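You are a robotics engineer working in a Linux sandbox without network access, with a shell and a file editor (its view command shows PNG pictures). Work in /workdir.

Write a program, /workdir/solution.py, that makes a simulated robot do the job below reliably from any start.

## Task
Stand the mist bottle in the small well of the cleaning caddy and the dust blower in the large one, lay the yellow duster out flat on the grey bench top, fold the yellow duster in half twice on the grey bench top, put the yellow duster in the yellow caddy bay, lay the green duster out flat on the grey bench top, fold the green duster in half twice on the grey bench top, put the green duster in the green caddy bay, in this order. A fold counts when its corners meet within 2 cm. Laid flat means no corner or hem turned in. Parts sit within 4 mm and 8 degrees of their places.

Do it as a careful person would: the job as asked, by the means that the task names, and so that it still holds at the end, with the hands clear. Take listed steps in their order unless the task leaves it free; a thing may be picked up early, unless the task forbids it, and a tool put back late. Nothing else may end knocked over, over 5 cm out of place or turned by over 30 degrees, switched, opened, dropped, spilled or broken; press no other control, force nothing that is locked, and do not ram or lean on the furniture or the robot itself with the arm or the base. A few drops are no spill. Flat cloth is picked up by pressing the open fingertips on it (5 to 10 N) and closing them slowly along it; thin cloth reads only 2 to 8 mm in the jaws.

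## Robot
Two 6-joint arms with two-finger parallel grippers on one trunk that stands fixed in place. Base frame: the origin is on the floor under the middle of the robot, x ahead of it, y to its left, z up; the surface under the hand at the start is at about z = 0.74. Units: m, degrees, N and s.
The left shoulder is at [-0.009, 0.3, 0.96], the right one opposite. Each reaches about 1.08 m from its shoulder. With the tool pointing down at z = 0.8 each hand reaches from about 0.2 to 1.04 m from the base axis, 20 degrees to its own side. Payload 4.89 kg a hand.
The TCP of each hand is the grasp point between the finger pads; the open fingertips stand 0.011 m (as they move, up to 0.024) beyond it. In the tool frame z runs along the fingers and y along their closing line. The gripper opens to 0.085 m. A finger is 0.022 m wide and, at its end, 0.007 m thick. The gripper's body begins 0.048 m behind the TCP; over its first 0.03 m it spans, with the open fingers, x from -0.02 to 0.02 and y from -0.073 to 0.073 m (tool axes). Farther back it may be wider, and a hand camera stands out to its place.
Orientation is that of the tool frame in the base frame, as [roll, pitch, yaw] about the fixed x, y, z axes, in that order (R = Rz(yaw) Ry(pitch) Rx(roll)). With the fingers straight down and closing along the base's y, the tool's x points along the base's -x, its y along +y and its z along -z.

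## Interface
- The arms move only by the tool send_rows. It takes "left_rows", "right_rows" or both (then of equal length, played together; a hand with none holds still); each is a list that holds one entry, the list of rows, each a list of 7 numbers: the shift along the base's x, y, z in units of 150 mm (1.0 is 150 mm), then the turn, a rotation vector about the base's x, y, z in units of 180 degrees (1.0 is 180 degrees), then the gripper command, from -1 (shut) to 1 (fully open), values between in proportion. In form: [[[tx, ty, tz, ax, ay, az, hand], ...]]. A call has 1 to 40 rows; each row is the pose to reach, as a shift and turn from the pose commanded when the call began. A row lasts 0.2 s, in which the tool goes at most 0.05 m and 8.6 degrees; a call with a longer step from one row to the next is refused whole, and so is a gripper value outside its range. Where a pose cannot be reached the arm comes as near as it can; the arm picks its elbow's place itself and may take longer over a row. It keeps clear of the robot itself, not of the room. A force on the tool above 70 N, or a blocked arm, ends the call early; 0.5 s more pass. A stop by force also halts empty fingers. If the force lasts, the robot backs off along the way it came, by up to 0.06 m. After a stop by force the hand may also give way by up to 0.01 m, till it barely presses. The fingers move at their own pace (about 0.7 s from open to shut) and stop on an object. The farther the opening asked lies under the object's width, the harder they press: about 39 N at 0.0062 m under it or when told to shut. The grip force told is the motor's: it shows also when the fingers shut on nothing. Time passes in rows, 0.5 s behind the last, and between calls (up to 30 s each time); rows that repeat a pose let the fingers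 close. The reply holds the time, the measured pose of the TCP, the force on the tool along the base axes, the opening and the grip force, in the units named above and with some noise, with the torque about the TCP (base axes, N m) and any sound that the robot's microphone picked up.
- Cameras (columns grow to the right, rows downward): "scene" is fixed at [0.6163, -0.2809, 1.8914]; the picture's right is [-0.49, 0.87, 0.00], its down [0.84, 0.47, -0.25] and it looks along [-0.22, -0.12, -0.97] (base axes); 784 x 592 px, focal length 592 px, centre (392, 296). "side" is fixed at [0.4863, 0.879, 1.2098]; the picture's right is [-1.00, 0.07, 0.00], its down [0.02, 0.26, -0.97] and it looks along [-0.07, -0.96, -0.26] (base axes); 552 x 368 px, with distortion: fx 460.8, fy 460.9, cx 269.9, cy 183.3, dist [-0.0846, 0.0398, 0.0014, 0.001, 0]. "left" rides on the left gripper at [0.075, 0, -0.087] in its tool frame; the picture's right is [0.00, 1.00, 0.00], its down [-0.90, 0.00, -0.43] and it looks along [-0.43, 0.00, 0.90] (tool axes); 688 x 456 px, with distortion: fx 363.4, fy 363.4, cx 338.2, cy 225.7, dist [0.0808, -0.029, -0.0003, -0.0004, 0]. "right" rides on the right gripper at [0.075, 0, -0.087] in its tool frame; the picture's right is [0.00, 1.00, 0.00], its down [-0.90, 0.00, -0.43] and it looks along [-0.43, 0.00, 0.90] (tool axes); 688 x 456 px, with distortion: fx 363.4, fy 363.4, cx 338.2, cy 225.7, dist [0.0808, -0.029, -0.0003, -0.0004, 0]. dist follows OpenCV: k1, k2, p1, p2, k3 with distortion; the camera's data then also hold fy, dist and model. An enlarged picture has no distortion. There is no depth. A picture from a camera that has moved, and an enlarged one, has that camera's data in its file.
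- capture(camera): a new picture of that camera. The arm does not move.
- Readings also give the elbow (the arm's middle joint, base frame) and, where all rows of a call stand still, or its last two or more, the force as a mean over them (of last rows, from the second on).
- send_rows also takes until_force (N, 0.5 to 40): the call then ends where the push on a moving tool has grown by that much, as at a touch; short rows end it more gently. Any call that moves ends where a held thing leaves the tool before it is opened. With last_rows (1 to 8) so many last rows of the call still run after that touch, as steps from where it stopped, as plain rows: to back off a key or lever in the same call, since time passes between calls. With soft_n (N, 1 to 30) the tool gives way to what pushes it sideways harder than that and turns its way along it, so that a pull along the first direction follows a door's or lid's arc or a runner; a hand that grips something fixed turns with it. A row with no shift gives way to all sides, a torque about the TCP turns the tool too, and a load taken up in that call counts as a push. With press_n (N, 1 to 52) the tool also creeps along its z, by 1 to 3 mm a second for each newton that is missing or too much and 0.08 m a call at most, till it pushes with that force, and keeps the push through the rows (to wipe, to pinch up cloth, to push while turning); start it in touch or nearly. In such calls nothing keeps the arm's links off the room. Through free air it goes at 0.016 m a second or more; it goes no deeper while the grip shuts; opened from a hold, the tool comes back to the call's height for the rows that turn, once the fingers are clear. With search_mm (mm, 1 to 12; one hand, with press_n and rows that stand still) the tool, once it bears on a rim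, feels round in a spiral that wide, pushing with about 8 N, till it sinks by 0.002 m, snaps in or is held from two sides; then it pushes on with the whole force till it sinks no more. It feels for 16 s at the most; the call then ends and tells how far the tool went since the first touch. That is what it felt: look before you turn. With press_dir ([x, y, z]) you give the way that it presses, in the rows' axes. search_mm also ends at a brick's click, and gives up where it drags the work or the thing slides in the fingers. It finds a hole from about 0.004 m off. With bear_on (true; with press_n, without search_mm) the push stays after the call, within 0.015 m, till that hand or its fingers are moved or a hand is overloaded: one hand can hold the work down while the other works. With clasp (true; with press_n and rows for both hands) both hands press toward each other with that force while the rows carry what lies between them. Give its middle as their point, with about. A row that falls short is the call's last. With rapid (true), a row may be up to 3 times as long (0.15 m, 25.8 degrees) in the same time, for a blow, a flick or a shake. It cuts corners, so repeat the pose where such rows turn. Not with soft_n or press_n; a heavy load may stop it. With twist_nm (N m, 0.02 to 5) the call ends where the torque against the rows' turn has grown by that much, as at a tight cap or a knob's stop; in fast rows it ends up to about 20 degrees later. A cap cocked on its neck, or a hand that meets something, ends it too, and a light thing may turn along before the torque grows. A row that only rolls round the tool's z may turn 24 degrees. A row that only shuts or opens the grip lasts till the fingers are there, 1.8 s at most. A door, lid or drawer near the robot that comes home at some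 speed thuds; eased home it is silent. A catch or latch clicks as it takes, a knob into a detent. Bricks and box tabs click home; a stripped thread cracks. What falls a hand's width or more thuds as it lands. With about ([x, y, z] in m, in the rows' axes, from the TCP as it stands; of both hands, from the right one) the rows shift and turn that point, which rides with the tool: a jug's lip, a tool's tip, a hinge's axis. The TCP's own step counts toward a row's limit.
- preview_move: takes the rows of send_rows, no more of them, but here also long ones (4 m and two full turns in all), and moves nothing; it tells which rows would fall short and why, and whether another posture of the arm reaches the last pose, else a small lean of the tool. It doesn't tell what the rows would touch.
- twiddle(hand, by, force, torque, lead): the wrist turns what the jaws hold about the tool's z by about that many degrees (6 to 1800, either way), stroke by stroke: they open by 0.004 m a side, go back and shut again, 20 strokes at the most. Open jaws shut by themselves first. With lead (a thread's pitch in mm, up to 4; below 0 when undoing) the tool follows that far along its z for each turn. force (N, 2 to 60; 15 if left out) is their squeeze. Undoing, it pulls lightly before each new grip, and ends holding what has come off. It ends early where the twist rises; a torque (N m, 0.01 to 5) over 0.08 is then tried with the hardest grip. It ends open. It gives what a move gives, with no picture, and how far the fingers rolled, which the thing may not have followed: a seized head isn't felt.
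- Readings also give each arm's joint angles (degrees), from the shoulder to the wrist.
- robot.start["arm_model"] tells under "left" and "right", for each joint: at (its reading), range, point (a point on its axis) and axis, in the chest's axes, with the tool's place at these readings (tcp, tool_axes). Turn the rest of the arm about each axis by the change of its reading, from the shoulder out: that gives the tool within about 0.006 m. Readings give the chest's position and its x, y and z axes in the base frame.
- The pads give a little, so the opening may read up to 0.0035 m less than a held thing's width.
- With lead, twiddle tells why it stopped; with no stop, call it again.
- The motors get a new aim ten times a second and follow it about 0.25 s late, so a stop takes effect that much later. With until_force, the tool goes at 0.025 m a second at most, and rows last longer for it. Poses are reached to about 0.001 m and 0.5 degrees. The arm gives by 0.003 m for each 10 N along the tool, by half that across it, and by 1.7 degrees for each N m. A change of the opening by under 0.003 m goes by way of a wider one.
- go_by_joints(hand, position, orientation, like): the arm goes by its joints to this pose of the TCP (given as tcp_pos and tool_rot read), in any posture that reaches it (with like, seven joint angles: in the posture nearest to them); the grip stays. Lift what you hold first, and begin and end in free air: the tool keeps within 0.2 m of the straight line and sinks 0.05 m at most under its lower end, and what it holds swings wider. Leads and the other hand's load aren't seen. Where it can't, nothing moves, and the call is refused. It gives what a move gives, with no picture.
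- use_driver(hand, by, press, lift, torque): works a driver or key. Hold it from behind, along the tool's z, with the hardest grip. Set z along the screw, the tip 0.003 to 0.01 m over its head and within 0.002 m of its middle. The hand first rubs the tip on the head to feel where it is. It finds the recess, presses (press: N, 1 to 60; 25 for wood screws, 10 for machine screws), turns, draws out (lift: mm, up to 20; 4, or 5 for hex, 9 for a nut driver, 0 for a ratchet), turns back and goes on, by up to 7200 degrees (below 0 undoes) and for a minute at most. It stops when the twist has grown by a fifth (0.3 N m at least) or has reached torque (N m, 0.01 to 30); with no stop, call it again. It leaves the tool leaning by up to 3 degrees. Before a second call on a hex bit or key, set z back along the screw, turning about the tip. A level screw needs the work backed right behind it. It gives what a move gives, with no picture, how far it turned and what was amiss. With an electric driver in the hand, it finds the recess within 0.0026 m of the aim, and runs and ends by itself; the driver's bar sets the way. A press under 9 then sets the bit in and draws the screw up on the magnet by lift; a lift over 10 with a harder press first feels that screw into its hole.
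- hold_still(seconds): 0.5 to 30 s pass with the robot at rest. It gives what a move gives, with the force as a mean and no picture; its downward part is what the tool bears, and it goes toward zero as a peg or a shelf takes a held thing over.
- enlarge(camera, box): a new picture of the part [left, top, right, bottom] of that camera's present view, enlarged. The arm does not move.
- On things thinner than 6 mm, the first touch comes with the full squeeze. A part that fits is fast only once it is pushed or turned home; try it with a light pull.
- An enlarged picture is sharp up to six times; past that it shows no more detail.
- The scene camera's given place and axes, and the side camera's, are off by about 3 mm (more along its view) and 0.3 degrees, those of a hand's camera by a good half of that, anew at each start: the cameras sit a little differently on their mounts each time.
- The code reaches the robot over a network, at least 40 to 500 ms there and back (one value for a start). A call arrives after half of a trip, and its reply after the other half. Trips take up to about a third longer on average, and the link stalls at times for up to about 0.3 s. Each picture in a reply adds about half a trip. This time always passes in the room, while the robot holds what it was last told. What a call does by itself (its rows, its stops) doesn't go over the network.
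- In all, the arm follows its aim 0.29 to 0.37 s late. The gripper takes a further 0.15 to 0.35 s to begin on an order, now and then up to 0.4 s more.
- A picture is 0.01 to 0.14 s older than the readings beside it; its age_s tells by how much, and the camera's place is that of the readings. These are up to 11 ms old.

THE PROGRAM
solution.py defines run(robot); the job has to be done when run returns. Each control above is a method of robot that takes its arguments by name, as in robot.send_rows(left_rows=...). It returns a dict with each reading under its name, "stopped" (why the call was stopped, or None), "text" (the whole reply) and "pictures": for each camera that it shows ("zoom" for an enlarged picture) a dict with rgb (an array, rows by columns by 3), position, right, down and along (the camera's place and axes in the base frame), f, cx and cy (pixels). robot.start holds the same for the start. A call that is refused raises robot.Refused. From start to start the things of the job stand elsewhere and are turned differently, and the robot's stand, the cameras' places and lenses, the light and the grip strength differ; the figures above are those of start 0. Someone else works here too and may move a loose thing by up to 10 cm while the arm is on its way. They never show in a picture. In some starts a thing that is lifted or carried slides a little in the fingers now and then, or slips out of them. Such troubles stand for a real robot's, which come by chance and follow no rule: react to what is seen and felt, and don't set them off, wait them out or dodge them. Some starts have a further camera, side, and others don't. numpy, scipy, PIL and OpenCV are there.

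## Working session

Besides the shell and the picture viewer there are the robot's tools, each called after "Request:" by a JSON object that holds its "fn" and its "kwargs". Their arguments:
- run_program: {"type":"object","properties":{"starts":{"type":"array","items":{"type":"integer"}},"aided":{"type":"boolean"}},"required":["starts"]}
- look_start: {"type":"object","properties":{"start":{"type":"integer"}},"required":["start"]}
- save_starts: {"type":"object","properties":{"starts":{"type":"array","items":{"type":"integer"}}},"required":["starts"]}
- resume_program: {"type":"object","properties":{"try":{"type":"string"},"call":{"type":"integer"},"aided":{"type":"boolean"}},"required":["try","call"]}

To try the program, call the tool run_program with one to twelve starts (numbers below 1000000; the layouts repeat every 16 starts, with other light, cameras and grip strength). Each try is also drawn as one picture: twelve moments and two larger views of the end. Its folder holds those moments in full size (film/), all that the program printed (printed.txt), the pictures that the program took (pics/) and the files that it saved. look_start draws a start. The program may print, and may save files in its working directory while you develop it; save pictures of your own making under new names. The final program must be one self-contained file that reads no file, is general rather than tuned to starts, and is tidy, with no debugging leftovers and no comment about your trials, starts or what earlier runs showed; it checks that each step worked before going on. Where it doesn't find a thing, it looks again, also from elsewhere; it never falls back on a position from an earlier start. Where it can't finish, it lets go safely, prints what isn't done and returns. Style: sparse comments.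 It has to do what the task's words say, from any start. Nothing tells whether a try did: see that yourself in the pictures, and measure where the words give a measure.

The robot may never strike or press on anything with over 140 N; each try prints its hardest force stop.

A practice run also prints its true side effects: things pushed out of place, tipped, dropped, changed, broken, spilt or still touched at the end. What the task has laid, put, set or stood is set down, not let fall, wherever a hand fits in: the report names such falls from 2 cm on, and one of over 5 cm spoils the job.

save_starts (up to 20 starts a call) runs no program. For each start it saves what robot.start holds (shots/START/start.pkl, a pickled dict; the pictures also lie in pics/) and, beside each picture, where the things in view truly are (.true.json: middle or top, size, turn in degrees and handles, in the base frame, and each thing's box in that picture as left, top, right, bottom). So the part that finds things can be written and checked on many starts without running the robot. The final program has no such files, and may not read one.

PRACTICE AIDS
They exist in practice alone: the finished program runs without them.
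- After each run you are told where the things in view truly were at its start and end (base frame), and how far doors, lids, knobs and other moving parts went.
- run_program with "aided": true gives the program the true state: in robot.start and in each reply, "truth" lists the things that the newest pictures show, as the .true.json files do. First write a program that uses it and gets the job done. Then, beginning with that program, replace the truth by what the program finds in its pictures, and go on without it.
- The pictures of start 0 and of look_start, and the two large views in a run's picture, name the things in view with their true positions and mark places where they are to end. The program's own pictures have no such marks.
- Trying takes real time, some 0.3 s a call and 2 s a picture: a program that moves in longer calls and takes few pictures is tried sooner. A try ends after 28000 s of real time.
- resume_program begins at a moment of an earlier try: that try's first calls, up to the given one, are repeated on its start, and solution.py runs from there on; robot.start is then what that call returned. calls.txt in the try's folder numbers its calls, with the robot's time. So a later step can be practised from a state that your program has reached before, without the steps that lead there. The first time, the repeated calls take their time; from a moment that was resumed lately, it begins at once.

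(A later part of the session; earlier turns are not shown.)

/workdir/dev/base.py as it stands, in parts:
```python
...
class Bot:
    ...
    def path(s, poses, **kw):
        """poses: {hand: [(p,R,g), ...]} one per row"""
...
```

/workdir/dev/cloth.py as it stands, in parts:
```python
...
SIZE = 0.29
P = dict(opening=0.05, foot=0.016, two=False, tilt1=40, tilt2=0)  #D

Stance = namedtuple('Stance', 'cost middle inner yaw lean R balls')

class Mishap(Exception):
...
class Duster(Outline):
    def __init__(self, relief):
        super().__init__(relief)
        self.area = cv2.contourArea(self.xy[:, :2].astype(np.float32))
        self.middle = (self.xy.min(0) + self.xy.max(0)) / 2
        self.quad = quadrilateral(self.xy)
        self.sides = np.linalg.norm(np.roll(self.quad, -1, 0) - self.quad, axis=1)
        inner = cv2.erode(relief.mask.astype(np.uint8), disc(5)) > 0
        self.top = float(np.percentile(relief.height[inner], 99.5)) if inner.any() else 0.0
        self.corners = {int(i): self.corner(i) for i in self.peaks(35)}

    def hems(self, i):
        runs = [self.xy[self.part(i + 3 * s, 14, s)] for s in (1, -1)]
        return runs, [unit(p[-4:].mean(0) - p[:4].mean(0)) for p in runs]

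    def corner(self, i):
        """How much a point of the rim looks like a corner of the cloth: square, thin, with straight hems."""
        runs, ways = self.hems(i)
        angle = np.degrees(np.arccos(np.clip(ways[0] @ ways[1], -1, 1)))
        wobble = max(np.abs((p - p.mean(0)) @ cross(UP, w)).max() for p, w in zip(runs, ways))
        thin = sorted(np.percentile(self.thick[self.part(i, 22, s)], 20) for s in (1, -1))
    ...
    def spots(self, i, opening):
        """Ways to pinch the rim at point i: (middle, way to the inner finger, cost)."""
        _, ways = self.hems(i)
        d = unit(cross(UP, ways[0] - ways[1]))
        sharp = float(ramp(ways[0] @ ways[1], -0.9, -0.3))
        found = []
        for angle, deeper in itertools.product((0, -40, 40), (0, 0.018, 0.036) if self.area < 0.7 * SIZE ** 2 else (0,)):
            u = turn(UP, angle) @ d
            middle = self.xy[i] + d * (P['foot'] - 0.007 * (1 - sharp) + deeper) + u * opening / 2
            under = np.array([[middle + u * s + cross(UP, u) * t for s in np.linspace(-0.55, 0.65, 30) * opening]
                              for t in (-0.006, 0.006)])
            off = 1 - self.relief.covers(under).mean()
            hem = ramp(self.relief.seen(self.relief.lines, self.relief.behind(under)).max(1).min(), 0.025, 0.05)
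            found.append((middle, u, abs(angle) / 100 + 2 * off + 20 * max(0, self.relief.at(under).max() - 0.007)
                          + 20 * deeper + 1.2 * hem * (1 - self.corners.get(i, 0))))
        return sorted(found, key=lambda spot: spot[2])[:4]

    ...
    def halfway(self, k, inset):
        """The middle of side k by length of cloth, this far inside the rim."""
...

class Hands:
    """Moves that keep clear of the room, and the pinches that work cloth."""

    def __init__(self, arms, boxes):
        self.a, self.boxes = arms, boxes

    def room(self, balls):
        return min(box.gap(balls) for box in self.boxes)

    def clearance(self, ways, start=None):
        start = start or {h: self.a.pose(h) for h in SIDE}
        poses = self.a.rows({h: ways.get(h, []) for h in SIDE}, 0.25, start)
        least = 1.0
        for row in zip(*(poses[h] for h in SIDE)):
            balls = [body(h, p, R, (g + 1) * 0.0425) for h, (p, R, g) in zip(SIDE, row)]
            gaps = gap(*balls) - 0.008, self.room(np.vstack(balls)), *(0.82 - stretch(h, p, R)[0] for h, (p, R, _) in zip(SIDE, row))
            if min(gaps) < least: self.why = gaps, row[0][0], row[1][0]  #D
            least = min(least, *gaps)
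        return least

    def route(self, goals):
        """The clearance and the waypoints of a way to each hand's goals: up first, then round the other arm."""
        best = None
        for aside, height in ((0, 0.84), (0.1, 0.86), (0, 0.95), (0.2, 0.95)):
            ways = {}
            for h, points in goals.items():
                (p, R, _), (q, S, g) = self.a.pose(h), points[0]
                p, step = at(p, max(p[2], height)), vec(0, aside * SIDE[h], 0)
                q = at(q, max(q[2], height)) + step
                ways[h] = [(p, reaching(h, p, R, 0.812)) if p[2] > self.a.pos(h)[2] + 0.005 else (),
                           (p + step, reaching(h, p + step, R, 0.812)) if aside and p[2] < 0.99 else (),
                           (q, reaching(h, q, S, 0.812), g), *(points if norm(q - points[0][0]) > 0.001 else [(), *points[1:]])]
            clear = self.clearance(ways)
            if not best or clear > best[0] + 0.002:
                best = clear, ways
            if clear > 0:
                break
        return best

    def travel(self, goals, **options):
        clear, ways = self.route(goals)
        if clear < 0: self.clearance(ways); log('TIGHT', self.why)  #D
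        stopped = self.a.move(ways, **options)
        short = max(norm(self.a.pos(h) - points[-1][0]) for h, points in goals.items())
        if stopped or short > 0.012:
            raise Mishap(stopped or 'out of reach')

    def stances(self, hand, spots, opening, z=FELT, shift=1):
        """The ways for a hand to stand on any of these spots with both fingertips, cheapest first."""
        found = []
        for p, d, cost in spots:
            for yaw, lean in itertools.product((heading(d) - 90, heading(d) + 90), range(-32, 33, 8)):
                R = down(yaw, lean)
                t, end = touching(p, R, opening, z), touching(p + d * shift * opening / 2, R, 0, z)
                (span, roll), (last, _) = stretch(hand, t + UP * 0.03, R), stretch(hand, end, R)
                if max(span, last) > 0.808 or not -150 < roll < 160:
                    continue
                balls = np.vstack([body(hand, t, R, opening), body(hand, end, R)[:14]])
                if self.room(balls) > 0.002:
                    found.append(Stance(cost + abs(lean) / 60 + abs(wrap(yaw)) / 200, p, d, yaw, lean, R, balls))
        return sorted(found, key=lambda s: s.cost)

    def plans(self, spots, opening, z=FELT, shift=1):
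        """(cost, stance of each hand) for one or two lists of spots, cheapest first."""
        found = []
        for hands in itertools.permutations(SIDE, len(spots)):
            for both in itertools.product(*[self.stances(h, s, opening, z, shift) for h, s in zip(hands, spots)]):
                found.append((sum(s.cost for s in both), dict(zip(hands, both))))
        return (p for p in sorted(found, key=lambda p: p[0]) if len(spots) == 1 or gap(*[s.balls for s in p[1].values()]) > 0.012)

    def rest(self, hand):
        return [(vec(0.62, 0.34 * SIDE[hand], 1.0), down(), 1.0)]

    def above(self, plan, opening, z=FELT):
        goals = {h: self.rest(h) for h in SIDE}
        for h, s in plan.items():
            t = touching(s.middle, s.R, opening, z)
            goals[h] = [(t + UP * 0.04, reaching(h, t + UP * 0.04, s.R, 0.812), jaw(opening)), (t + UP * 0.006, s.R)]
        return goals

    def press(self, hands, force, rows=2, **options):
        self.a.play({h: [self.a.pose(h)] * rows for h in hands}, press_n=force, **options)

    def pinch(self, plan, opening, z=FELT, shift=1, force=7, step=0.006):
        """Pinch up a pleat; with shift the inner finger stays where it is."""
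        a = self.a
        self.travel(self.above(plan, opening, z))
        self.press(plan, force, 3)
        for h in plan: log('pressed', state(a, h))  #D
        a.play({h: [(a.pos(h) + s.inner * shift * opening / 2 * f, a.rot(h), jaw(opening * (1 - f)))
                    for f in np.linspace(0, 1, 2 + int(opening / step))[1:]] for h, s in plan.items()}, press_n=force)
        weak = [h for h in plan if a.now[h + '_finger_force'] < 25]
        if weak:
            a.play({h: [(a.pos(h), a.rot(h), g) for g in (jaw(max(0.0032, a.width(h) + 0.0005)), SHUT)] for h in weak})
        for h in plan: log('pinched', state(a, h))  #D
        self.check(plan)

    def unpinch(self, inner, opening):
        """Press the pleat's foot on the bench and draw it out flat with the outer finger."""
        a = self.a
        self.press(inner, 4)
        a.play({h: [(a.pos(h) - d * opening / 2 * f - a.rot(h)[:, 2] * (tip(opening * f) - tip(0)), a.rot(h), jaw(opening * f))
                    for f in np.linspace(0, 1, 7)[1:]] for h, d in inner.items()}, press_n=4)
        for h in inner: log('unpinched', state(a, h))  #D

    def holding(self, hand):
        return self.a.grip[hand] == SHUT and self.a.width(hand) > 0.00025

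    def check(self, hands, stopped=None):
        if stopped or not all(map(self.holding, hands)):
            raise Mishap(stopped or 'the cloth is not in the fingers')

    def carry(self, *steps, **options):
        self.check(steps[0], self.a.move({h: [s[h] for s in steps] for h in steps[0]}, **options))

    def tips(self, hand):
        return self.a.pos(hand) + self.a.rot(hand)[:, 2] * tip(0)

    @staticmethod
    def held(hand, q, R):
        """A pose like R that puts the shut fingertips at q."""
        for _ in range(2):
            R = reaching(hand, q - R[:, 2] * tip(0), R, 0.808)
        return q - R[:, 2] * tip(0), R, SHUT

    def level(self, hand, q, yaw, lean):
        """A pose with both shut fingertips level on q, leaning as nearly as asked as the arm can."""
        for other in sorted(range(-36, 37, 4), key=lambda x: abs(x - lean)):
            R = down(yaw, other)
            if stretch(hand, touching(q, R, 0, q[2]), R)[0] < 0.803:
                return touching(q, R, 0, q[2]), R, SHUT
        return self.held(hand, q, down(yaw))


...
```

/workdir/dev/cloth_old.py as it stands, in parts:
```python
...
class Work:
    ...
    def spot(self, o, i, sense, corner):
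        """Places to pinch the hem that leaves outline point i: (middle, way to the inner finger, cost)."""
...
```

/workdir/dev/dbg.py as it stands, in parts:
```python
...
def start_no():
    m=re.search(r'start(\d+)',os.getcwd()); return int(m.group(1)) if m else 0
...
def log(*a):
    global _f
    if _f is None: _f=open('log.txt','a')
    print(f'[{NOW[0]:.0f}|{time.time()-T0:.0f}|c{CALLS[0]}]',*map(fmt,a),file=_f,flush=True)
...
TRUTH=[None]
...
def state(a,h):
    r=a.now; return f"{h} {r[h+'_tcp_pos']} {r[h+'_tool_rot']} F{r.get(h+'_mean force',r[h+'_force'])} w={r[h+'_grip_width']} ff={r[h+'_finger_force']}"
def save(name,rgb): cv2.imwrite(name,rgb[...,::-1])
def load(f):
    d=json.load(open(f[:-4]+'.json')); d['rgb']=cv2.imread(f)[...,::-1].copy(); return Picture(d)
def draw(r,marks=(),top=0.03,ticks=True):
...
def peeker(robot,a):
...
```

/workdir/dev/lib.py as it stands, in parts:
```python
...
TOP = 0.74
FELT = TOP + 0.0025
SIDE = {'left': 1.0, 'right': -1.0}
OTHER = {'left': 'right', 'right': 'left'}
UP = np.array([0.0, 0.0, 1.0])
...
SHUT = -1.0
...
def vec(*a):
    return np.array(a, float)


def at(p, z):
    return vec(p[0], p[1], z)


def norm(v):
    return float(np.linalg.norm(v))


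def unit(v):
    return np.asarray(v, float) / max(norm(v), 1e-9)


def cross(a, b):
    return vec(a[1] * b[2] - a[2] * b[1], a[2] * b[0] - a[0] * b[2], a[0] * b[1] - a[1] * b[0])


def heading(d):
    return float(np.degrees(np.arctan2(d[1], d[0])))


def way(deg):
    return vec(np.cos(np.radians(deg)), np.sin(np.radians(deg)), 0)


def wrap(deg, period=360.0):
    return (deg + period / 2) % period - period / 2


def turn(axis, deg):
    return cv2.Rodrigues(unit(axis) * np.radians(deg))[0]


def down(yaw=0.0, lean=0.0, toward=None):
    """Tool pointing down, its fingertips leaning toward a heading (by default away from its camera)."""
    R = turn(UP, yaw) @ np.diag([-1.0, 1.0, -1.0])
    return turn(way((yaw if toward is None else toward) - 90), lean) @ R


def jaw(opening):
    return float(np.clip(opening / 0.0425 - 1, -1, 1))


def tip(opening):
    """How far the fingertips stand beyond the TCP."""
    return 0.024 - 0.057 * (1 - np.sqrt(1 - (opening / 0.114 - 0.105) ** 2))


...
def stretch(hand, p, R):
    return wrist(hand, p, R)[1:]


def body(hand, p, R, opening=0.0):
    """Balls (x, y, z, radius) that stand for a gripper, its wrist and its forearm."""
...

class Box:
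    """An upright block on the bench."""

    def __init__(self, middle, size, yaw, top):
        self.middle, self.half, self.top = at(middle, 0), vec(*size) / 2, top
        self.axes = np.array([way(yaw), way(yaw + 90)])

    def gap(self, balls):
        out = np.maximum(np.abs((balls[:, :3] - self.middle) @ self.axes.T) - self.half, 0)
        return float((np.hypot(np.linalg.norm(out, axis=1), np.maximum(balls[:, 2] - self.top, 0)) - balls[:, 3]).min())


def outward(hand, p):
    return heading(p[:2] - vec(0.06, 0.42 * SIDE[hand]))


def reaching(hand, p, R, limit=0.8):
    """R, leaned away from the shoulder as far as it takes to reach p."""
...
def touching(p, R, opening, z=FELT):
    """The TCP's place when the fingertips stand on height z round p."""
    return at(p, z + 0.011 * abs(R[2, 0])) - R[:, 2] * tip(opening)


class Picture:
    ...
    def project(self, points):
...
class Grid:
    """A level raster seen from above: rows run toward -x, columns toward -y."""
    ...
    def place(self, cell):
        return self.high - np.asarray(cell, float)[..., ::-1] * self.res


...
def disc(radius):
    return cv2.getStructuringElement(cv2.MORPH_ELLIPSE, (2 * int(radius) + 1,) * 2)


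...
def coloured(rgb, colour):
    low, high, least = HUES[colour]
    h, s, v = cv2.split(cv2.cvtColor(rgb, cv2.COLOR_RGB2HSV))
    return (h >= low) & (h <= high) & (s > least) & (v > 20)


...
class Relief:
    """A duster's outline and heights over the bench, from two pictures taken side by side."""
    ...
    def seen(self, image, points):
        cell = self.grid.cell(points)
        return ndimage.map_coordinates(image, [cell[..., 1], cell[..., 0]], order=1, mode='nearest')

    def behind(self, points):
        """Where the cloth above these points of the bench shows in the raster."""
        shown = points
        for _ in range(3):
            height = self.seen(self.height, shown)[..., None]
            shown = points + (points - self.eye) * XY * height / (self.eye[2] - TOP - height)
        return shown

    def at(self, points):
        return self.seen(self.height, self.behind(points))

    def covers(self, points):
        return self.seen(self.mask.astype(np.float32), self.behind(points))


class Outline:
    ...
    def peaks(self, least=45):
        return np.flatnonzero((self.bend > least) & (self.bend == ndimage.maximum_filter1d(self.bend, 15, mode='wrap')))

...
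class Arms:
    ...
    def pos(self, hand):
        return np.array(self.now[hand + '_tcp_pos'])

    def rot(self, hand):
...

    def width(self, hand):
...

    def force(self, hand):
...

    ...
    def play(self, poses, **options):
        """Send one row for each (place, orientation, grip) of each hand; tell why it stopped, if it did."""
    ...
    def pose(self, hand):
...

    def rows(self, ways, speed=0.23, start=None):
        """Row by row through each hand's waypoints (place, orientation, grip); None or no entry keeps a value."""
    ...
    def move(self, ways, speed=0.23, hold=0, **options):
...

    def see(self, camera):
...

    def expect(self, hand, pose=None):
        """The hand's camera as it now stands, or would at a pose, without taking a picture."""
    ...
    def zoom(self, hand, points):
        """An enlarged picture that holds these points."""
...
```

```bash
cd /workdir; cp dev/cloth.py dev/cloth_015.py; cp dev/lib.py dev/lib_015.py; python3 - <<'E'
s=open('dev/lib.py').read()
a=s.index('class Box:'); b=s.index('def outward(')
s=s[:a]+'''def block(middle, size, yaw, top, rounding=0.0):
    return [middle[0], middle[1], size[0] / 2, size[1] / 2, *way(yaw)[:2], top, rounding]


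def frame(middle, size, yaw, top, thick):
    """The four walls of an open box."""
    return [block(at(middle, 0) + way(yaw + 90 * k) * (size[k % 2] - thick) / 2, (thick, size[1 - k % 2]), yaw + 90 * k, top)
            for k in range(4)]


class Room(dict):
    """Named lists of upright blocks that the arms keep clear of."""

    def gap(self, balls, without=()):
        x, y, long, wide, c, s, top, rounding = np.array([b for k, v in self.items() if k not in without for b in v]).T
        dx, dy = balls[:, :1] - x, balls[:, 1:2] - y
        level = np.hypot(np.maximum(np.abs(dx * c + dy * s) - long, 0), np.maximum(np.abs(dy * c - dx * s) - wide, 0))
        return float((np.hypot(np.maximum(level - rounding, 0), np.maximum(balls[:, 2:3] - top, 0)) - balls[:, 3:]).min())


'''+s[b:]
open('dev/lib.py','w').write(s)

s=open('dev/cloth.py').read()
a=s.index('class Hands:')
head=s[:a]
head=head.replace("Stance = namedtuple('Stance', 'cost middle inner yaw lean R balls')",
"Spot = namedtuple('Spot', 'middle inner cost shift', defaults=(0.0, 1))\nStance = namedtuple('Stance', 'cost middle inner shift yaw lean R balls')")
head=head.replace('''            found.append((middle, u, abs(angle) / 100 + 2 * off + 20 * max(0, self.relief.at(under).max() - 0.007)
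                          + 20 * deeper + 1.2 * hem * (1 - self.corners.get(i, 0))))
        return sorted(found, key=lambda spot: spot[2])[:4]''','''            found.append(Spot(middle, u, abs(angle) / 100 + 2 * off + 20 * max(0, self.relief.at(under).max() - 0.007)
                              + 20 * deeper + 1.2 * hem * (1 - self.corners.get(i, 0))))
        return sorted(found, key=lambda spot: spot.cost)[:4]''')
head=head.replace('''        """Ways to pinch the rim at point i: (middle, way to the inner finger, cost)."""''','''        """Ways to pinch the rim at point i."""''')
head=head.replace('''        self.corners = {int(i): self.corner(i) for i in self.peaks(35)}
''','''        self.corners = {int(i): self.corner(i) for i in self.peaks(35)}
        quad = self.quad[:, :2].astype(np.float32)
        off = [cv2.pointPolygonTest(quad, tuple(map(float, p[:2])), True) for p in self.xy]
        self.notch, self.bulge = max(off), -min(off)
        spokes = [turn(UP, -90 * k) @ (p - self.quad.mean(0)) for k, p in enumerate(self.quad)]
        self.square = self.quad.mean(0) + [turn(UP, 90 * k) @ unit(sum(spokes)) * SIZE / 2 ** 0.5 for k in range(4)]

    def slack(self, i, j):
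        """How much nearer two corners lie than those of a flat duster."""
        return norm(self.square[i] - self.square[j]) - norm(self.quad[i] - self.quad[j])
''')
new='''class Hands:
    """Moves that keep clear of the room, and the pinches that work cloth."""

    def __init__(self, arms, room):
        self.a, self.room = arms, room

    def clearance(self, ways, start=None):
        start = start or {h: self.a.pose(h) for h in SIDE}
        poses = self.a.rows({h: ways.get(h, []) for h in SIDE}, 0.25, start)
        least = 1.0
        for row in zip(*(poses[h] for h in SIDE)):
            balls = [body(h, p, R, (g + 1) * 0.0425) for h, (p, R, g) in zip(SIDE, row)]
            gaps = gap(*balls) - 0.008, self.room.gap(np.vstack(balls)), *(0.82 - stretch(h, p, R)[0] for h, (p, R, _) in zip(SIDE, row))
            if min(gaps) < least: self.why = gaps, row[0][0], row[1][0]  #D
            least = min(least, *gaps)
        return least

    def route(self, goals):
        """The clearance and the waypoints of a way to each hand's goals: up first, then round the other arm."""
        best = None
        for aside, height in ((0, 0.84), (0.1, 0.86), (0, 0.95), (0.2, 0.95)):
            ways = {}
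            for h, points in goals.items():
                (p, R, _), (q, S, g) = self.a.pose(h), points[0]
                p, step = at(p, max(p[2], height)), vec(0, aside * SIDE[h], 0)
                q = at(q, max(q[2], height)) + step
                ways[h] = [(p, reaching(h, p, R, 0.812)) if p[2] > self.a.pos(h)[2] + 0.005 else (),
                           (p + step, reaching(h, p + step, R, 0.812)) if aside and p[2] < 0.99 else (),
                           (q, reaching(h, q, S, 0.812), g), *(points if norm(q - points[0][0]) > 0.001 else [(), *points[1:]])]
            clear = self.clearance(ways)
            if not best or clear > best[0] + 0.002:
                best = clear, ways
            if clear > 0:
                break
        return best

    def travel(self, goals, **options):
        clear, ways = self.route(goals)
        if clear < 0: self.clearance(ways); log('TIGHT', self.why)  #D
        stopped = self.a.move(ways, **options)
        short = max(norm(self.a.pos(h) - points[-1][0]) for h, points in goals.items())
        if stopped or short > 0.012:
            raise Mishap(stopped or 'out of reach')

    def stances(self, hand, spots, opening, z=FELT):
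        """The ways for a hand to stand on any of these spots with both fingertips, cheapest first."""
        found = []
        for p, d, cost, shift in spots:
            for yaw, lean in itertools.product((heading(d) - 90, heading(d) + 90), range(-32, 33, 8)):
                R = down(yaw, lean)
                t, end = touching(p, R, opening, z), touching(p + d * shift * opening / 2, R, 0, z)
                (span, roll), (last, _) = stretch(hand, t + UP * 0.03, R), stretch(hand, end, R)
                if max(span, last) > 0.808 or not -150 < roll < 160:
                    continue
                balls = np.vstack([body(hand, t, R, opening), body(hand, end, R)[:14]])
                if self.room.gap(balls) > 0.002:
                    found.append(Stance(cost + abs(lean) / 60 + abs(wrap(yaw)) / 200, p, d, shift, yaw, lean, R, balls))
        return sorted(found, key=lambda s: s.cost)

    def plans(self, spots, opening, z=FELT):
        """(cost, stance of each hand) for one or two lists of spots, cheapest first."""
        found = []
        for hands in itertools.permutations(SIDE, len(spots)):
            for both in itertools.product(*[self.stances(h, s, opening, z) for h, s in zip(hands, spots)]):
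                found.append((sum(s.cost for s in both), dict(zip(hands, both))))
        return (p for p in sorted(found, key=lambda p: p[0]) if len(spots) == 1 or gap(*[s.balls for s in p[1].values()]) > 0.012)

    def rest(self, hand):
        return [(vec(0.62, 0.34 * SIDE[hand], 1.0), down(), 1.0)]

    def above(self, plan, opening, z=FELT):
        goals = {h: self.rest(h) for h in SIDE}
        for h, s in plan.items():
            t = touching(s.middle, s.R, opening, z)
            goals[h] = [(t + UP * 0.04, reaching(h, t + UP * 0.04, s.R, 0.812), jaw(opening)), (t + UP * 0.005, s.R)]
        return goals

    def press(self, hands, force, **options):
        for _ in range(3):
            self.a.play({h: [self.a.pose(h)] * 3 for h in hands}, press_n=force, **options)
            if min(self.a.force(h)[2] for h in hands) > 0.4 * force:
                break

    def pinch(self, plan, opening, z=FELT, force=6):
        """Pinch up a pleat; with shift the inner finger stays where it is."""
        a = self.a
        self.travel(self.above(plan, opening, z))
        self.press(plan, force)
        for h in plan: log('pressed', state(a, h))  #D
        a.play({h: [(a.pos(h) + s.inner * s.shift * opening / 2 * f, a.rot(h), jaw(opening * (1 - f)))
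                    for f in np.linspace(0, 1, 2 + int(opening / 0.006))[1:]] for h, s in plan.items()}, press_n=force)
        weak = [h for h in plan if a.now[h + '_finger_force'] < 22]
        if weak:
            a.play({h: [(a.pos(h), a.rot(h), g) for g in (jaw(max(0.0032, a.width(h) + 0.0005)), SHUT)] for h in weak})
        for h in plan: log('pinched', state(a, h))  #D
        self.check(plan)

    def unpinch(self, inner, opening, more=0.0):
        """Press the pleat's foot on the bench and draw it out flat with the outer finger."""
        a = self.a
        self.press(inner, 4)
        for h in inner: log('landed', state(a, h))  #D
        a.play({h: [(a.pos(h) - d * (opening / 2 + more) * f - a.rot(h)[:, 2] * (tip(opening * f) - tip(0)), a.rot(h), jaw(opening * f))
                    for f in np.linspace(0, 1, 8)[1:]] for h, d in inner.items()}, press_n=4)
        for h in inner: log('unpinched', state(a, h))  #D

    def holding(self, hand):
        return self.a.grip[hand] == SHUT and self.a.width(hand) > 0.00025

    def check(self, hands, stopped=None):
        if stopped or not all(map(self.holding, hands)):
            raise Mishap(stopped or 'the cloth is not in the fingers')

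    def carry(self, *steps, **options):
        self.check(steps[0], self.a.move({h: [s[h] for s in steps] for h in steps[0]}, **options))

    def tips(self, hand):
        return self.a.pos(hand) + self.a.rot(hand)[:, 2] * tip(0)

    @staticmethod
    def held(hand, q, R):
        """A pose like R that puts the shut fingertips at q."""
        for _ in range(2):
            R = reaching(hand, q - R[:, 2] * tip(0), R, 0.808)
        return q - R[:, 2] * tip(0), R, SHUT

    def level(self, hand, q, yaw, lean):
        """A pose with both shut fingertips level on q, leaning as nearly as asked as the arm can."""
        for other in sorted(range(-36, 37, 4), key=lambda x: abs(x - lean)):
            R = down(yaw, other)
            if stretch(hand, touching(q, R, 0, q[2]), R)[0] < 0.803:
                return touching(q, R, 0, q[2]), R, SHUT
        return self.held(hand, q, down(yaw))


class Laundry(Hands):
    """The work on the dusters, done on the clear strip of bench between the caddy and the wall."""

    def __init__(self, arms, room, near, wall, mid):
        super().__init__(arms, room)
        self.near, self.wall, self.mid = near, wall, mid
        self.chance = np.random.default_rng(start_no())
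        self.n = 0  #D

    def rest(self, hand):
        return [(vec(0.66, self.mid + 0.34 * SIDE[hand], 1.0), down(), 1.0)]

    def survey(self, colour, low, high, tallest=0.07):
        """The relief of a duster within a rectangle of the bench."""
        a, y = self.a, (low[1] + high[1]) / 2
        hand = 'right' if y < 0.03 else 'left'
        for x in max(0.3, low[0] + 0.12) - np.arange(0, 0.15, 0.01):
            spots = [vec(x, y + s * 0.055 * SIDE[hand], 1.135) for s in (-1, 1)]
            R = reaching(hand, spots[0], down())
            if x < 0.27 or a.expect(hand, (spots[1], R)).project(vec(low[0], y, TOP))[1] > -5:
                break
        grid = Grid(low, high, 0.0008)
        corners = [vec(x, y + s * (high[1] - y), TOP) for x in (low[0], high[0]) for s in (-0.9, 0.9)]
        self.travel({hand: [(spots[1], R, 1.0)], OTHER[hand]: self.rest(OTHER[hand])}, hold=2)
        first = a.zoom(hand, corners)
        a.move({hand: [(spots[0], R)]}, hold=2)
        second = a.zoom(hand, corners)
        relief = Relief(first, second, grid, colour, tallest)
        self.n += 1; self.name = f'L{self.n:02d}'; self.last = relief  #D
        pickle.dump((first.data, second.data, grid, colour), open(self.name + '.pkl', 'wb')); save(self.name + '.png', draw(relief))  #D
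        if relief.mask.sum() * grid.res ** 2 < 0.003:
            raise Mishap('the duster is out of sight')
        v = Duster(relief)
        log('look', self.name, hand, 'area', v.area / SIZE ** 2, 'sides', v.sides, 'top', v.top, 'notch', v.notch, 'bulge', v.bulge, 'corners', sorted(v.corners.values())[::-1][:5])  #D
        return v

    def look(self, colour):
        return self.survey(colour, (self.near - 0.03, self.mid - 0.29), (self.wall + 0.02, self.mid + 0.29))

    def mark(self, v, text, plan=None):  #D
        marks = [('l', v.xy[k], v.xy[k] - v.inward[k] * 0.004, (0, 255, 0)) for k in range(0, v.n, 3) if v.thick[k] < 0.007]  #D
        marks += [('t', v.xy[i], f'{q:.1f}') for i, q in v.corners.items() if q > 0.1]  #D
        marks += [('l', s.middle - s.inner * 0.02, s.middle + s.inner * 0.02, (255, 0, 255) if h == 'left' else (0, 255, 255)) for h, s in (plan or {}).items()]  #D
        save(self.name + '.png', draw(v.relief, marks + [('T', v.relief.grid.high - vec(0.035, 0.02), text)]))  #D

    def fetch(self, colour, place, opening=0.045):
        """Take a duster by an outlying part, away from the other one, and trail it on the strip."""
        v = self.survey(colour, place[:2] - 0.17, place[:2] + 0.17, 0.09)
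        grid = v.relief.grid
        other = coloured(v.relief.rgb, 'green' if colour == 'yellow' else 'yellow').astype(np.uint8)
        apart = (ndimage.distance_transform_edt(cv2.morphologyEx(other, cv2.MORPH_OPEN, disc(4)) == 0) * grid.res
                 if other.sum() > 500 else np.ones(grid.shape))
        spots = []
        for i, depth in itertools.product(range(0, v.n, 8), (0.03, 0.05)):
            u = v.inward[i]
            p = v.xy[i] + u * depth
            off = 1 - v.relief.covers(p + np.outer(np.linspace(-0.6, 0.6, 9), u * opening)).mean()
            crowded = max(0, 0.08 - v.relief.seen(apart, v.relief.behind(p[None]))[0])
            spots.append(Spot(p, u, 3 * off + 25 * crowded - 8 * norm(p - v.middle) + 0.2 * self.chance.random(), 0))
        for _, plan in self.plans([sorted(spots, key=lambda s: s.cost)[:30]], opening, TOP + 0.012):
            (hand, stance), = plan.items()
            z = TOP + max(0.012, v.relief.at(stance.middle[None])[0] - 0.02)
            if self.route(self.above(plan, opening, z))[0] > 0:
                self.mark(v, 'fetch', plan)  #D
                self.pinch(plan, opening, z, 7)
                return self.trail(hand, opening, -1 if place[1] > self.mid else 1)
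        raise Mishap('no hold within reach')

    def trail(self, hand, opening, s):
        """Hang what one hand holds and draw it out along the strip, toward the left or (s < 0) the right."""
        a = self.a
        R, here = a.rot(hand), self.tips(hand)
        x = self.near + 0.16
        top = vec(x, self.mid - 0.27 * s, TOP + 0.37)
        half = SIDE[hand] * (stretch(hand, a.pos(hand), R)[1] - stretch(hand, a.pos(hand), down())[1]) / 2
        apex = here + (top - here) * vec(1, 1, 0) * min(0.4, 0.1 / norm((top - here)[:2]))
        log('trail', hand, s)  #D
        self.carry(*[{hand: self.held(hand, q, S)} for q, S in (
            (at(here, TOP + 0.07), R), (at(apex, TOP + 0.32), down(half)), (top, down()),
            (vec(x, self.mid + 0.07 * s, TOP + 0.05), down()), (vec(x, self.mid + 0.18 * s, FELT + 0.004), down()))])
        if abs(a.rot(hand)[2, 1]) < 0.04:
            self.unpinch({hand: vec(0, -s, 0)}, opening)
        else:
            a.move({hand: [(None, None, jaw(opening))]})

    def abreast(self, plan, centre, d, spin, rest=0):
        """Poses that hold the pinches d apart across the bench, once turned by spin less rest."""
        return {h: self.held(h, centre + way(90 - rest) * SIDE[h] * d / 2, turn(UP, spin - rest) @ s.R) for h, s in plan.items()}

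    def lifting(self, plan, opening):
        """The turn, the distance between the pinches and the steps that hang the cloth between both hands."""
        left, right = (at(plan[h].middle + plan[h].inner * opening / 2, FELT) for h in SIDE)
        spin, d, centre = wrap(90 - heading(left - right)), norm(left - right), (left + right) / 2
        top = vec(self.near + 0.1, self.mid, TOP + 0.33)
        steps = [self.abreast(plan, centre + UP * 0.04, d, spin, spin)]
        steps += [self.abreast(plan, centre + (top - centre) * vec(f, f, min(1, 1.5 * f)), d, spin, spin * (1 - f))
                  for f in (0.25, 0.5, 0.75, 1)]
        return spin, top, steps

    def choose(self, v, opening):
        """The best two-handed hold that the arms can take and lift: (plan, whether it is laid away from the robot)."""
        best = None
        options = [(promise + 0.12 * self.chance.random(), i, j) for promise, i, j in v.pairs()]
        for promise, i, j in sorted(options, reverse=True)[:6]:
            if best and promise < best[0]:
                break
            out, tried = cross(unit(v.xy[j] - v.xy[i]), UP), 0
            for cost, plan in self.plans([v.spots(i, opening), v.spots(j, opening)], opening):
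                spin = wrap(90 - heading(plan['left'].middle - plan['right'].middle))
                if abs(spin) > 115 or not all(-150 < 20 + SIDE[h] * (wrap(s.yaw) + spin) < 160 for h, s in plan.items()):
                    continue
                away = (turn(UP, spin) @ out)[0] > 0
                worth = promise - 0.15 * cost - abs(spin) / 1500
                tried += 1
                if tried > 12:
                    break
                if best and worth < best[0]:
                    continue
                steps = self.lifting(plan, opening)[2]
                if (self.clearance({h: [s[h] for s in steps] for h in SIDE}, steps[0]) > 0
                        and self.route(self.above(plan, opening))[0] > 0):
                    best = worth, plan, away
            log('option', promise, v.xy[i][:2], v.xy[j][:2], tried, best and best[0])  #D
        return best and best[1:]

    def spread(self, plan, away, opening):
        """Hang what both hands hold, draw it taut, swing it out and lay it down with the held side leading."""
        a = self.a
        spin, top, steps = self.lifting(plan, opening)
        self.carry(*steps, speed=0.2)
        if (a.force('right') - a.force('left'))[1] < 4:
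            a.move({h: [pose] for h, pose in self.abreast(plan, top, 0.38, spin).items()}, speed=0.025, until_force=2.5)
        d, pull = norm(self.tips('left') - self.tips('right')), (a.force('right') - a.force('left'))[1] / 2
        log('taut', d, 'pull', pull, 'spin', spin, 'away', away, a.width('left'), a.width('right'))  #D
        self.check(SIDE)
        d -= 0.003 + max(pull, 0) * 0.001
        inner = {h: turn(UP, spin) @ s.inner for h, s in plan.items()}
        foot = 0.022 + opening * max(abs(u[0]) for u in inner.values())
        if away:
            ahead, start, back, end = 1, self.near + 0.23, self.near - 0.01, self.wall - 0.025 - foot
        else:
            ahead, start, back, end = -1, self.near + 0.05, self.wall - 0.06, self.near + foot
        while self.room.gap(np.vstack([body(h, p, R) for h, (p, R, _) in self.abreast(plan, vec(back, self.mid, TOP + 0.28), d, spin).items()])) < 0.01 and back > self.near:
            back -= 0.005
        steps = [self.abreast(plan, vec(x, self.mid, TOP + z), d, spin)
                 for x, z in ((start, 0.31), (back, 0.285), (end - 0.03 * ahead, 0.04), (end + 0.008 * ahead, 0.03), (end, 0.012))]
        level = {h: self.level(h, vec(end, self.mid + SIDE[h] * (d / 2 - 0.006), FELT + 0.003), s.yaw + spin, s.lean) for h, s in plan.items()}
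        opened = {h: (p - inner[h] * (opening / 2 + 0.006), R, jaw(opening)) for h, (p, R, _) in level.items()}
        neat = (max(abs(R[2, 1]) for _, R, _ in level.values()) < 0.04
                and self.clearance({h: [level[h], opened[h]] for h in SIDE}, steps[-2]) > 0)
        self.carry(steps[0], speed=0.15)
        self.carry(*steps[1:4], speed=0.55, rapid=True)
        self.carry(level if neat else steps[4], speed=0.08)
        log('laid', neat, state(a, 'left'), state(a, 'right'))  #D
        if neat:
            self.unpinch(inner, opening, 0.006)
        else:
            a.move({h: [(None, None, jaw(0.025))] for h in SIDE})

    def shake_out(self, v, one_hand, opening=0.05):
        """Spread the cloth from two holds, or trail it from one; tell whether it was spread."""
        choice = None if one_hand else self.choose(v, opening)
        if choice:
            self.mark(v, 'spread', choice[0])  #D
            self.pinch(choice[0], opening)
            self.spread(*choice, opening)
            return True
        holds = v.holds()
        for i in sorted(holds, key=lambda i: -holds[i] - 3 * norm(v.xy[i] - v.middle) - 0.3 * self.chance.random()):
            for _, plan in itertools.islice(self.plans([v.spots(i, opening)], opening), 6):
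                (hand, stance), = plan.items()
                if self.route(self.above(plan, opening))[0] > 0:
                    self.mark(v, 'trail', plan)  #D
                    self.pinch(plan, opening)
                    self.trail(hand, opening, -np.sign(stance.R[:, 1] @ stance.inner))
                    return False
        raise Mishap('no hold within reach')

    def draw_out(self, v, pair):
        """Press on two corners and slide them to where those of a flat duster would lie."""
        a = self.a
        outward = np.array([unit(v.square[k] - v.square.mean(0)) for k in pair])
        ends = v.quad[pair,] - outward * 0.018
        apart = unit(ends[1] - ends[0])
        slides = v.square[pair,] - v.quad[pair,]
        slides += np.outer((-0.5, 0.5), apart) * (v.slack(*pair) + 0.008 - (slides[1] - slides[0]) @ apart) - slides.mean(0) @ apart * apart
        x = (ends + slides)[:, 0]
        slides[:, 0] += max(0, self.near + 0.02 - x.min()) - max(0, x.max() - self.wall + 0.03)
        spots = [[Spot(e, turn(UP, angle) @ u, 0.1 * (angle != 0)) for angle in (0, 45, -45, 90)] for e, u in zip(ends, outward)]
        for _, plan in itertools.islice(self.plans(spots, 0.0), 20):
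            above = self.above(plan, 0.0)
            slide = {h: slides[int(norm(s.middle - ends[1]) < 1e-6)] for h, s in plan.items()}
            start = {h: (*above[h][-1], SHUT) for h in SIDE}
            if self.clearance({h: [(start[h][0] + slide[h],)] for h in SIDE}, start) > 0 and self.route(above)[0] > 0:
                self.mark(v, f'draw {pair}', plan)  #D
                self.travel(above)
                self.press(plan, 4, press_dir=[0, 0, -1])
                a.move({h: [(a.pos(h) + slide[h],)] for h in SIDE}, speed=0.025, press_n=4, press_dir=[0, 0, -1])
                log('drawn', pair, v.slack(*pair), state(a, 'left'), state(a, 'right'))  #D
                return True
        log('cannot draw', pair)  #D
        return False

    def smooth(self, v):
        pairs = sorted(itertools.combinations(range(4), 2), key=lambda pair: -v.slack(*pair))
        for first in pairs[:3]:
            if self.draw_out(v, first):
                rest = tuple(k for k in range(4) if k not in first)
                return v.slack(*rest) < 0.01 or self.draw_out(v, rest) or True
        return False

    @staticmethod
    def flat(v, leeway):
        return (v.area > (0.955 - 0.02 * leeway) * SIZE ** 2 and v.sides.min() > SIZE - 0.012 - 0.012 * leeway
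                and max(v.notch, v.bulge) < 0.009 and v.top < 0.018)

    def flatten(self, colour, tries=45):
        drawn, rounds, idle, best = 0, 0, 0, 0.0
        for _ in range(tries):
            try:
                v = self.look(colour)
                share = v.area / SIZE ** 2
                if self.flat(v, min(1, rounds / 5)):
                    return v
                if share > 0.8 and v.sides.min() > SIZE - 0.075 and drawn < 4:
                    drawn, rounds = drawn + 1, rounds + 1
                    if self.smooth(v):
                        continue
                drawn, idle, best = 0, 0 if share > best + 0.05 else idle + 1, max(best, share)
                stuck = (idle >= 1 or max(v.corners.values(), default=0) < 0.45 and share > 0.33) if share < 0.6 else idle > 3 and share < 0.8
                if not self.shake_out(v, stuck and best > 0 and self.spun):
                    best, self.spun = 0.0, False
                else:
                    self.spun = True
            except Mishap as e:
                log('MISHAP', e, state(self.a, 'left'), state(self.a, 'right'))  #D
                self.let_go()
            if time.time() - T0 > P.get('limit', 1e9): break  #D

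    def let_go(self):
        """Set down on the strip whatever cloth the hands still hold."""
        a = self.a
        raised = [h for h in SIDE if self.holding(h) and self.tips(h)[2] > TOP + 0.06]
        if len(raised) == 1:
            a.move(self.route({OTHER[raised[0]]: self.rest(OTHER[raised[0]])})[1])
            try:
                return self.trail(raised[0], 0.04, SIDE[raised[0]])
            except Mishap:
                pass
        a.move({h: [self.held(h, at(self.tips(h), min(self.tips(h)[2], TOP + 0.03)), a.rot(h)) if self.holding(h) else (),
                    (None, None, max(a.grip[h], jaw(0.03)))] for h in SIDE})

    def laying(self, plan, spine, ahead, length, tilt, z=TOP, drag=0.0, pull=0.0):
        """The steps that lift a pinched fold, let it hang, and lay it down with its spine leading."""
        places = {h: s.middle + s.inner * s.shift * 0.02 for h, s in plan.items()}
        middle = sum(places.values()) / len(plan)
        places = {h: p + unit(p - middle) * pull for h, p in places.items()}
        steps = [{h: self.held(h, at(places[h], TOP + length + 0.015), s.R) for h, s in plan.items()}]
        for back, up, f in ((length + 0.02 + drag, length + 0.015, 0), (length + 0.01, length - 0.02 - drag / 4, 0), (0.025, 0.03, 0.8), (0, 0.012, 1)):
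            T = turn(cross(UP, ahead), tilt * f)
            steps.append({h: self.held(h, at(spine + places[h] - middle - ahead * back, z + up), T @ s.R) for h, s in plan.items()})
        return steps

    def lay(self, steps, ahead, tilt):
        a = self.a
        self.carry(steps[0], speed=0.1)
        for h in steps[0]: log('hung', state(a, h))  #D
        P.get('peek', lambda: 0)()  #D
        self.carry(*steps[1:], speed=0.1)
        for h in steps[0]: log('laid', state(a, h))  #D
        lift = np.sin(np.radians(tilt))
        a.move({h: [(a.pos(h) + UP * 0.012 * lift, None, jaw(0.028))] for h in steps[0]}, speed=0.1)
        a.move({h: [(a.pos(h) + UP * 0.03 + ahead * 0.04 * lift,)] for h in steps[0]}, speed=0.1)

    def fold(self, v, spots, spine, ahead, tilt, opening=0.04):
        """Pinch both ends of a line across the cloth, and lay that line down as the spine."""
        across = unit(cross(UP, spots[0].middle - spots[1].middle))
        ahead = across * np.sign(across @ ahead)
        for tilt, (_, plan) in itertools.product((tilt, tilt * 0.7, tilt * 0.4, 0), itertools.islice(self.plans([[s] for s in spots], opening), 25)):
            steps = self.laying(plan, spine, ahead, SIZE / 2 - opening / 2, tilt, drag=0.07)
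            start = {h: (*self.above(plan, opening)[h][-1], SHUT) for h in SIDE}
            if self.clearance({h: [s[h] for s in steps] for h in plan}, steps[0]) > 0 and self.route(self.above(plan, opening))[0] > 0:
                self.mark(v, 'fold', plan); log('tilt', tilt, {h: (s.yaw, s.lean, s.shift) for h, s in plan.items()})  #D
                self.pinch(plan, opening, force=9)
                return self.lay(steps, ahead, tilt)
        raise Mishap('the fold is out of reach')

    def first_fold(self, v):
        ends = [v.halfway(k, 0.014) for k in (0, 2)]
        across = unit(cross(UP, ends[0] - ends[1]))
        self.fold(v, [Spot(p, across, 0, 0) for p in ends], vec(self.near + 0.08, self.mid, 0), vec(-1, 0, 0), 40)

    def second_fold(self, v, kind):
        spine, edge = v.halfway(1, 0.0), v.halfway(3, 0.0)
        u = unit(edge - spine)
        spots = [Spot(spine + u * 0.012, cross(UP, u), 0, 0), Spot(edge - u * 0.012, -u, 0, 1)]
        if kind == 'PP':
            spots[0] = Spot(spine + u * 0.012, u, 0, 1)
        self.fold(v, spots, vec(self.near + 0.12, self.mid - 0.06, 0), vec(0, -1, 0), P['tilt2'])

    def stow(self, v, bay):
        spine = v.halfway(2, 0.0)
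        inner = cross(UP, unit(v.quad[3] - v.quad[2]))
        opening = 0.065
        plan = next(p for _, p in self.plans([[Spot(spine + inner * 0.02, inner)]], opening, FELT + 0.006) if 'right' in p)
        self.mark(v, 'stow', plan)  #D
        self.pinch(plan, opening, FELT + 0.006, force=9)
        a = self.a
        here = self.tips('right')
        self.carry({'right': self.held('right', at(here, TOP + 0.17), a.rot('right'))}, speed=0.1)
        P.get('peek', lambda: 0)()  #D
        self.carry({'right': self.held('right', at(bay + vec(0, 0.06, 0), TOP + 0.17), down())}, speed=0.15)
        there = {'right': plan['right']._replace(middle=bay + vec(0, 0.06, 0), R=down(), shift=0)}
        self.lay(self.laying(there, bay - vec(0, 0.045, 0), vec(0, -1, 0), 0.115, 0, TOP + 0.008)[1:], vec(0, -1, 0), 0)


def setup(robot):  #D
    import glob  #D
    T = {}  #D
    for f in glob.glob(f'/workdir/shots/{start_no() % 16}/pics/*.true.json'):  #D
        for t in json.load(open(f))['things']: T[t['name']] = t  #D
    for t in robot.start.get('truth', []): T[t['name']] = t  #D
    cx, cy, _ = T['grey bench top']['top']; tub = T['cloth tub']  #D
    room = Room(walls=[block((cx + 0.89, 0), (1, 3), 0, 3)], tub=frame(tub['centre'], tub['size'][:2], tub['yaw'], 0.79, 0.015),  #D
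                basket=[block((cx - 0.138, cy + 0.559), (0.45, 0.29), 0, 0.815), block((cx - 0.138, cy + 0.559), (0.38, 0.22), 0, 0.845)],  #D
                caddy=[b for x in (-1, 1) for b in frame((cx - 0.16 + x * 0.0965, cy + 0.035), (0.195, 0.195), 0, 0.766, 0.004)])  #D
    for n in ('mist bottle', 'dust blower'):  #D
        if n in T and T[n]['centre'][2] > 0.78: room[n] = [block(T[n]['centre'], (0, 0), 0, 0.865, 0.03)]  #D
    w = Laundry(Arms(robot), room, cx + 0.035, cx + 0.39, min(0.0, cy + 0.23)); w.spun = False  #D
    return w, T  #D
'''
open('dev/cloth.py','w').write(head+new)
E
cat > solution.py <<'E'
import sys; sys.path.insert(0,'/workdir/dev')
from cloth import *
def shot(a,h,name,points=None):
    p=a.see(h) if points is None else a.zoom(h,points)
    pickle.dump((p.data,TRUTH[0]),open(name+'.pkl','wb')); save(name+'.png',p.rgb)
def aim(target,dist,yaw,pitch):
    R=down(yaw,pitch-25.5); along=R@unit(vec(-.43,0,.9))
    return target-along*dist-R@vec(.075,0,-.087),R,1.0
@guarded
def run(robot):
    w,T=setup(robot); a=w.a; P['limit']=2700; P['tilt2']=20; P['peek']=peeker(robot,a)
    cx,cy,_=T['grey bench top']['top']
    bays=[at(T[n]['top'],0) for n in ('yellow caddy bay','green caddy bay')]
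    bays=[b for b in bays if all(np.abs(b[:2]-T[n]['centre'][:2]).max()>0.11 for n in ('mist bottle','dust blower') if n in T)]
    for k,colour in enumerate(('yellow','green')):
        log('STEP',colour)
        for _ in range(3):
            try: w.fetch(colour,np.array(T[colour+' duster']['centre'])); break
            except Mishap as e: log('MISHAP',e); w.let_go()
        for _ in range(3):
            if time.time()-T0>P['limit']: return
            w.spun=False
            v=w.flatten(colour)
            if not v: return
            try:
                w.first_fold(v); v=w.look(colour)
                kind=('V13','PP')[(start_no()//2+k)%2]; log('FOLD',kind)
                w.second_fold(v,kind); v=w.look(colour)
                c=at(v.middle,TOP)
                w.travel({'left':[aim(c,0.33,-70,52)],'right':w.rest('right')},hold=2)
                shot(a,'left',f'F{w.n:02d}',[c+vec(x,y,0)*0.09 for x in(-1,1) for y in(-1,1)])
                if k==0: 
                    w.stow(v,bays[0]); w.survey(colour,bays[0][:2]-0.13,bays[0][:2]+0.13)
                break
            except Mishap as e: log('MISHAP',e); w.let_go()
E
for L in 0 2 3 12; do timeout 250 python3 dev/fake.py $L 2>&1 | tail -5; done; cat /tmp/fake/000_start0/log.txt | cut -c1-200 | head -30
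```

```text
ok 0 1246
ok 2 576
ok 3 599
ok 12 959
[0|0|c0] STEP yellow
[5|1|c4] MISHAP the duster is out of sight
[9|2|c9] MISHAP the duster is out of sight
[13|2|c14] MISHAP the duster is out of sight
[20|3|c19] look L04 right area 0.9205 sides [0.285,0.286,0.286,0.287] top 0.004013 notch 0.03855 bulge 0.008476 corners (1 1 0.7 0.5677 0.455)
[28|4|c24] drawn (0 2) 0.008113 left [0.9848, 0.116, 0.7733] [180.0, 16.0, -179.8] F[0, 0, 0] w=0.003 ff=40 right [0.7222, -0.1553, 0.7712] [180.0, -0.0, -179.8] F[0, 0, 0] w=0.003 ff=40
[33|5|c28] look L05 right area 0.8168 sides [0.266,0.268,0.256,0.256] top 0.004456 notch 0.00463 bulge 0.002663 corners (1 1 0.9702 0.9028)
[42|6|c33] drawn (0 2) 0.0613 left [0.9834, 0.116, 0.7733] [-180.0, 16.0, 179.9] F[0, 0, 0] w=0.003 ff=40 right [0.7194, -0.1538, 0.7712] [-180.0, -0.0, 179.9] F[0, 0, 0] w=0.003 ff=40
[50|6|c38] drawn (1 3) 0.02074 left [0.7175, 0.1194, 0.7712] [180.0, 0.0, 180.0] F[0, 0, 0] w=0.003 ff=40 right [0.9807, -0.1512, 0.7733] [-180.0, 16.0, 180.0] F[0, 0, 0] w=0.003 ff=40
[55|7|c42] look L06 right area 0.7769 sides [0.274,0.269,0.24,0.241] top 0.00421 notch 0.001253 bulge 0.00303 corners (1 1 1 0.8051)
[55|8|c42] option 2.402 [0.994,0.115] [0.72,0.115] 13 2.211
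[55|8|c42] option 2.337 [0.72,0.115] [0.723,-0.154] 13 2.252
[62|8|c46] pressed left [0.7491, 0.086, 0.7682] [180.0, 0.0, -134.9] F[0, 0, 0] w=0.05 ff=0
[62|8|c46] pressed right [0.752, -0.1254, 0.7695] [-180.0, -8.0, 138.3] F[0, 0, 0] w=0.05 ff=0
[64|8|c47] pinched left [0.7669, 0.0684, 0.7682] [180.0, 0.0, -134.9] F[0, 0, 0] w=0.003 ff=40
[64|8|c47] pinched right [0.7686, -0.1067, 0.7695] [-180.0, -8.0, 138.3] F[0, 0, 0] w=0.003 ff=40
[72|8|c49] taut 0.2026 pull 0 spin 0.1364 away False 0.003 0.003
[78|8|c52] laid True left [0.7405, 0.0938, 0.7692] [180.0, 0.0, -134.8] F[0, 0, 0] w=0.003 ff=40 right [0.743, -0.096, 0.7705] [-180.0, -8.0, 138.5] F[0, 0, 0] w=0.003 ff=40
[81|8|c55] landed left [0.7405, 0.0938, 0.7692] [180.0, 0.0, -134.8] F[0, 0, 0] w=0.003 ff=40
[81|8|c55] landed right [0.743, -0.096, 0.7705] [-180.0, -8.0, 138.5] F[0, 0, 0] w=0.003 ff=40
[84|8|c56] unpinched left [0.7184, 0.1157, 0.7662] [180.0, 0.0, -134.8] F[0, 0, 0] w=0.05 ff=0
[84|8|c56] unpinched right [0.7221, -0.1189, 0.7676] [-180.0, -8.0, 138.5] F[0, 0, 0] w=0.05 ff=0
[88|9|c60] look L07 right area 0.922 sides [0.284,0.286,0.285,0.287] top 0.003948 notch 0.04952 bulge 0.002198 corners (1 1 0.7 0.6675 0.4091)
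[96|10|c65] drawn (1 3) 0.006961 left [0.7225, 0.1143, 0.7712] [180.0, 0.0, -180.0] F[0, 0, 0] w=0.003 ff=40 right [0.9861, -0.1559, 0.7733] [180.0, 16.0, 180.0] F[0, 0, 0] w=0.003 ff=40
[101|11|c69] look L08 right area 0.8678 sides [0.264,0.271,0.272,0.268] top 0.004298 notch 0.003622 bulge 0.00237 corners (1 1 1 1)
[110|11|c74] drawn (1 3) 0.03048 left [0.7222, 0.1121, 0.7712] [180.0, 0.0, 179.8] F[0, 0, 0] w=0.003 ff=40 right [0.9851, -0.1589, 0.7733] [-180.0, 16.0, 179.8] F[0, 0, 0] w=0.003 ff=40
[118|11|c79] drawn (0 2) 0.02999 left [0.9841, 0.1106, 0.7733] [180.0, 16.0, 179.9] F[0, 0, 0] w=0.003 ff=40 right [0.7196, -0.1589, 0.7711] [-180.0, -0.0, 179.8] F[0, 0, 0] w=0.003 ff=40
[123|13|c83] look L09 right area 0.7866 sides [0.255,0.269,0.258,0.248] top 0.004403 notch 0.04543 bulge 0.004458 corners (1 1 1 0.983 0.3327)
[123|13|c83] option 2.356 [0.728,0.11] [0.719,-0.159] 13 2.269
[123|13|c83] option 2.33 [0.983,0.107] [0.728,0.11] 13 2.269
```

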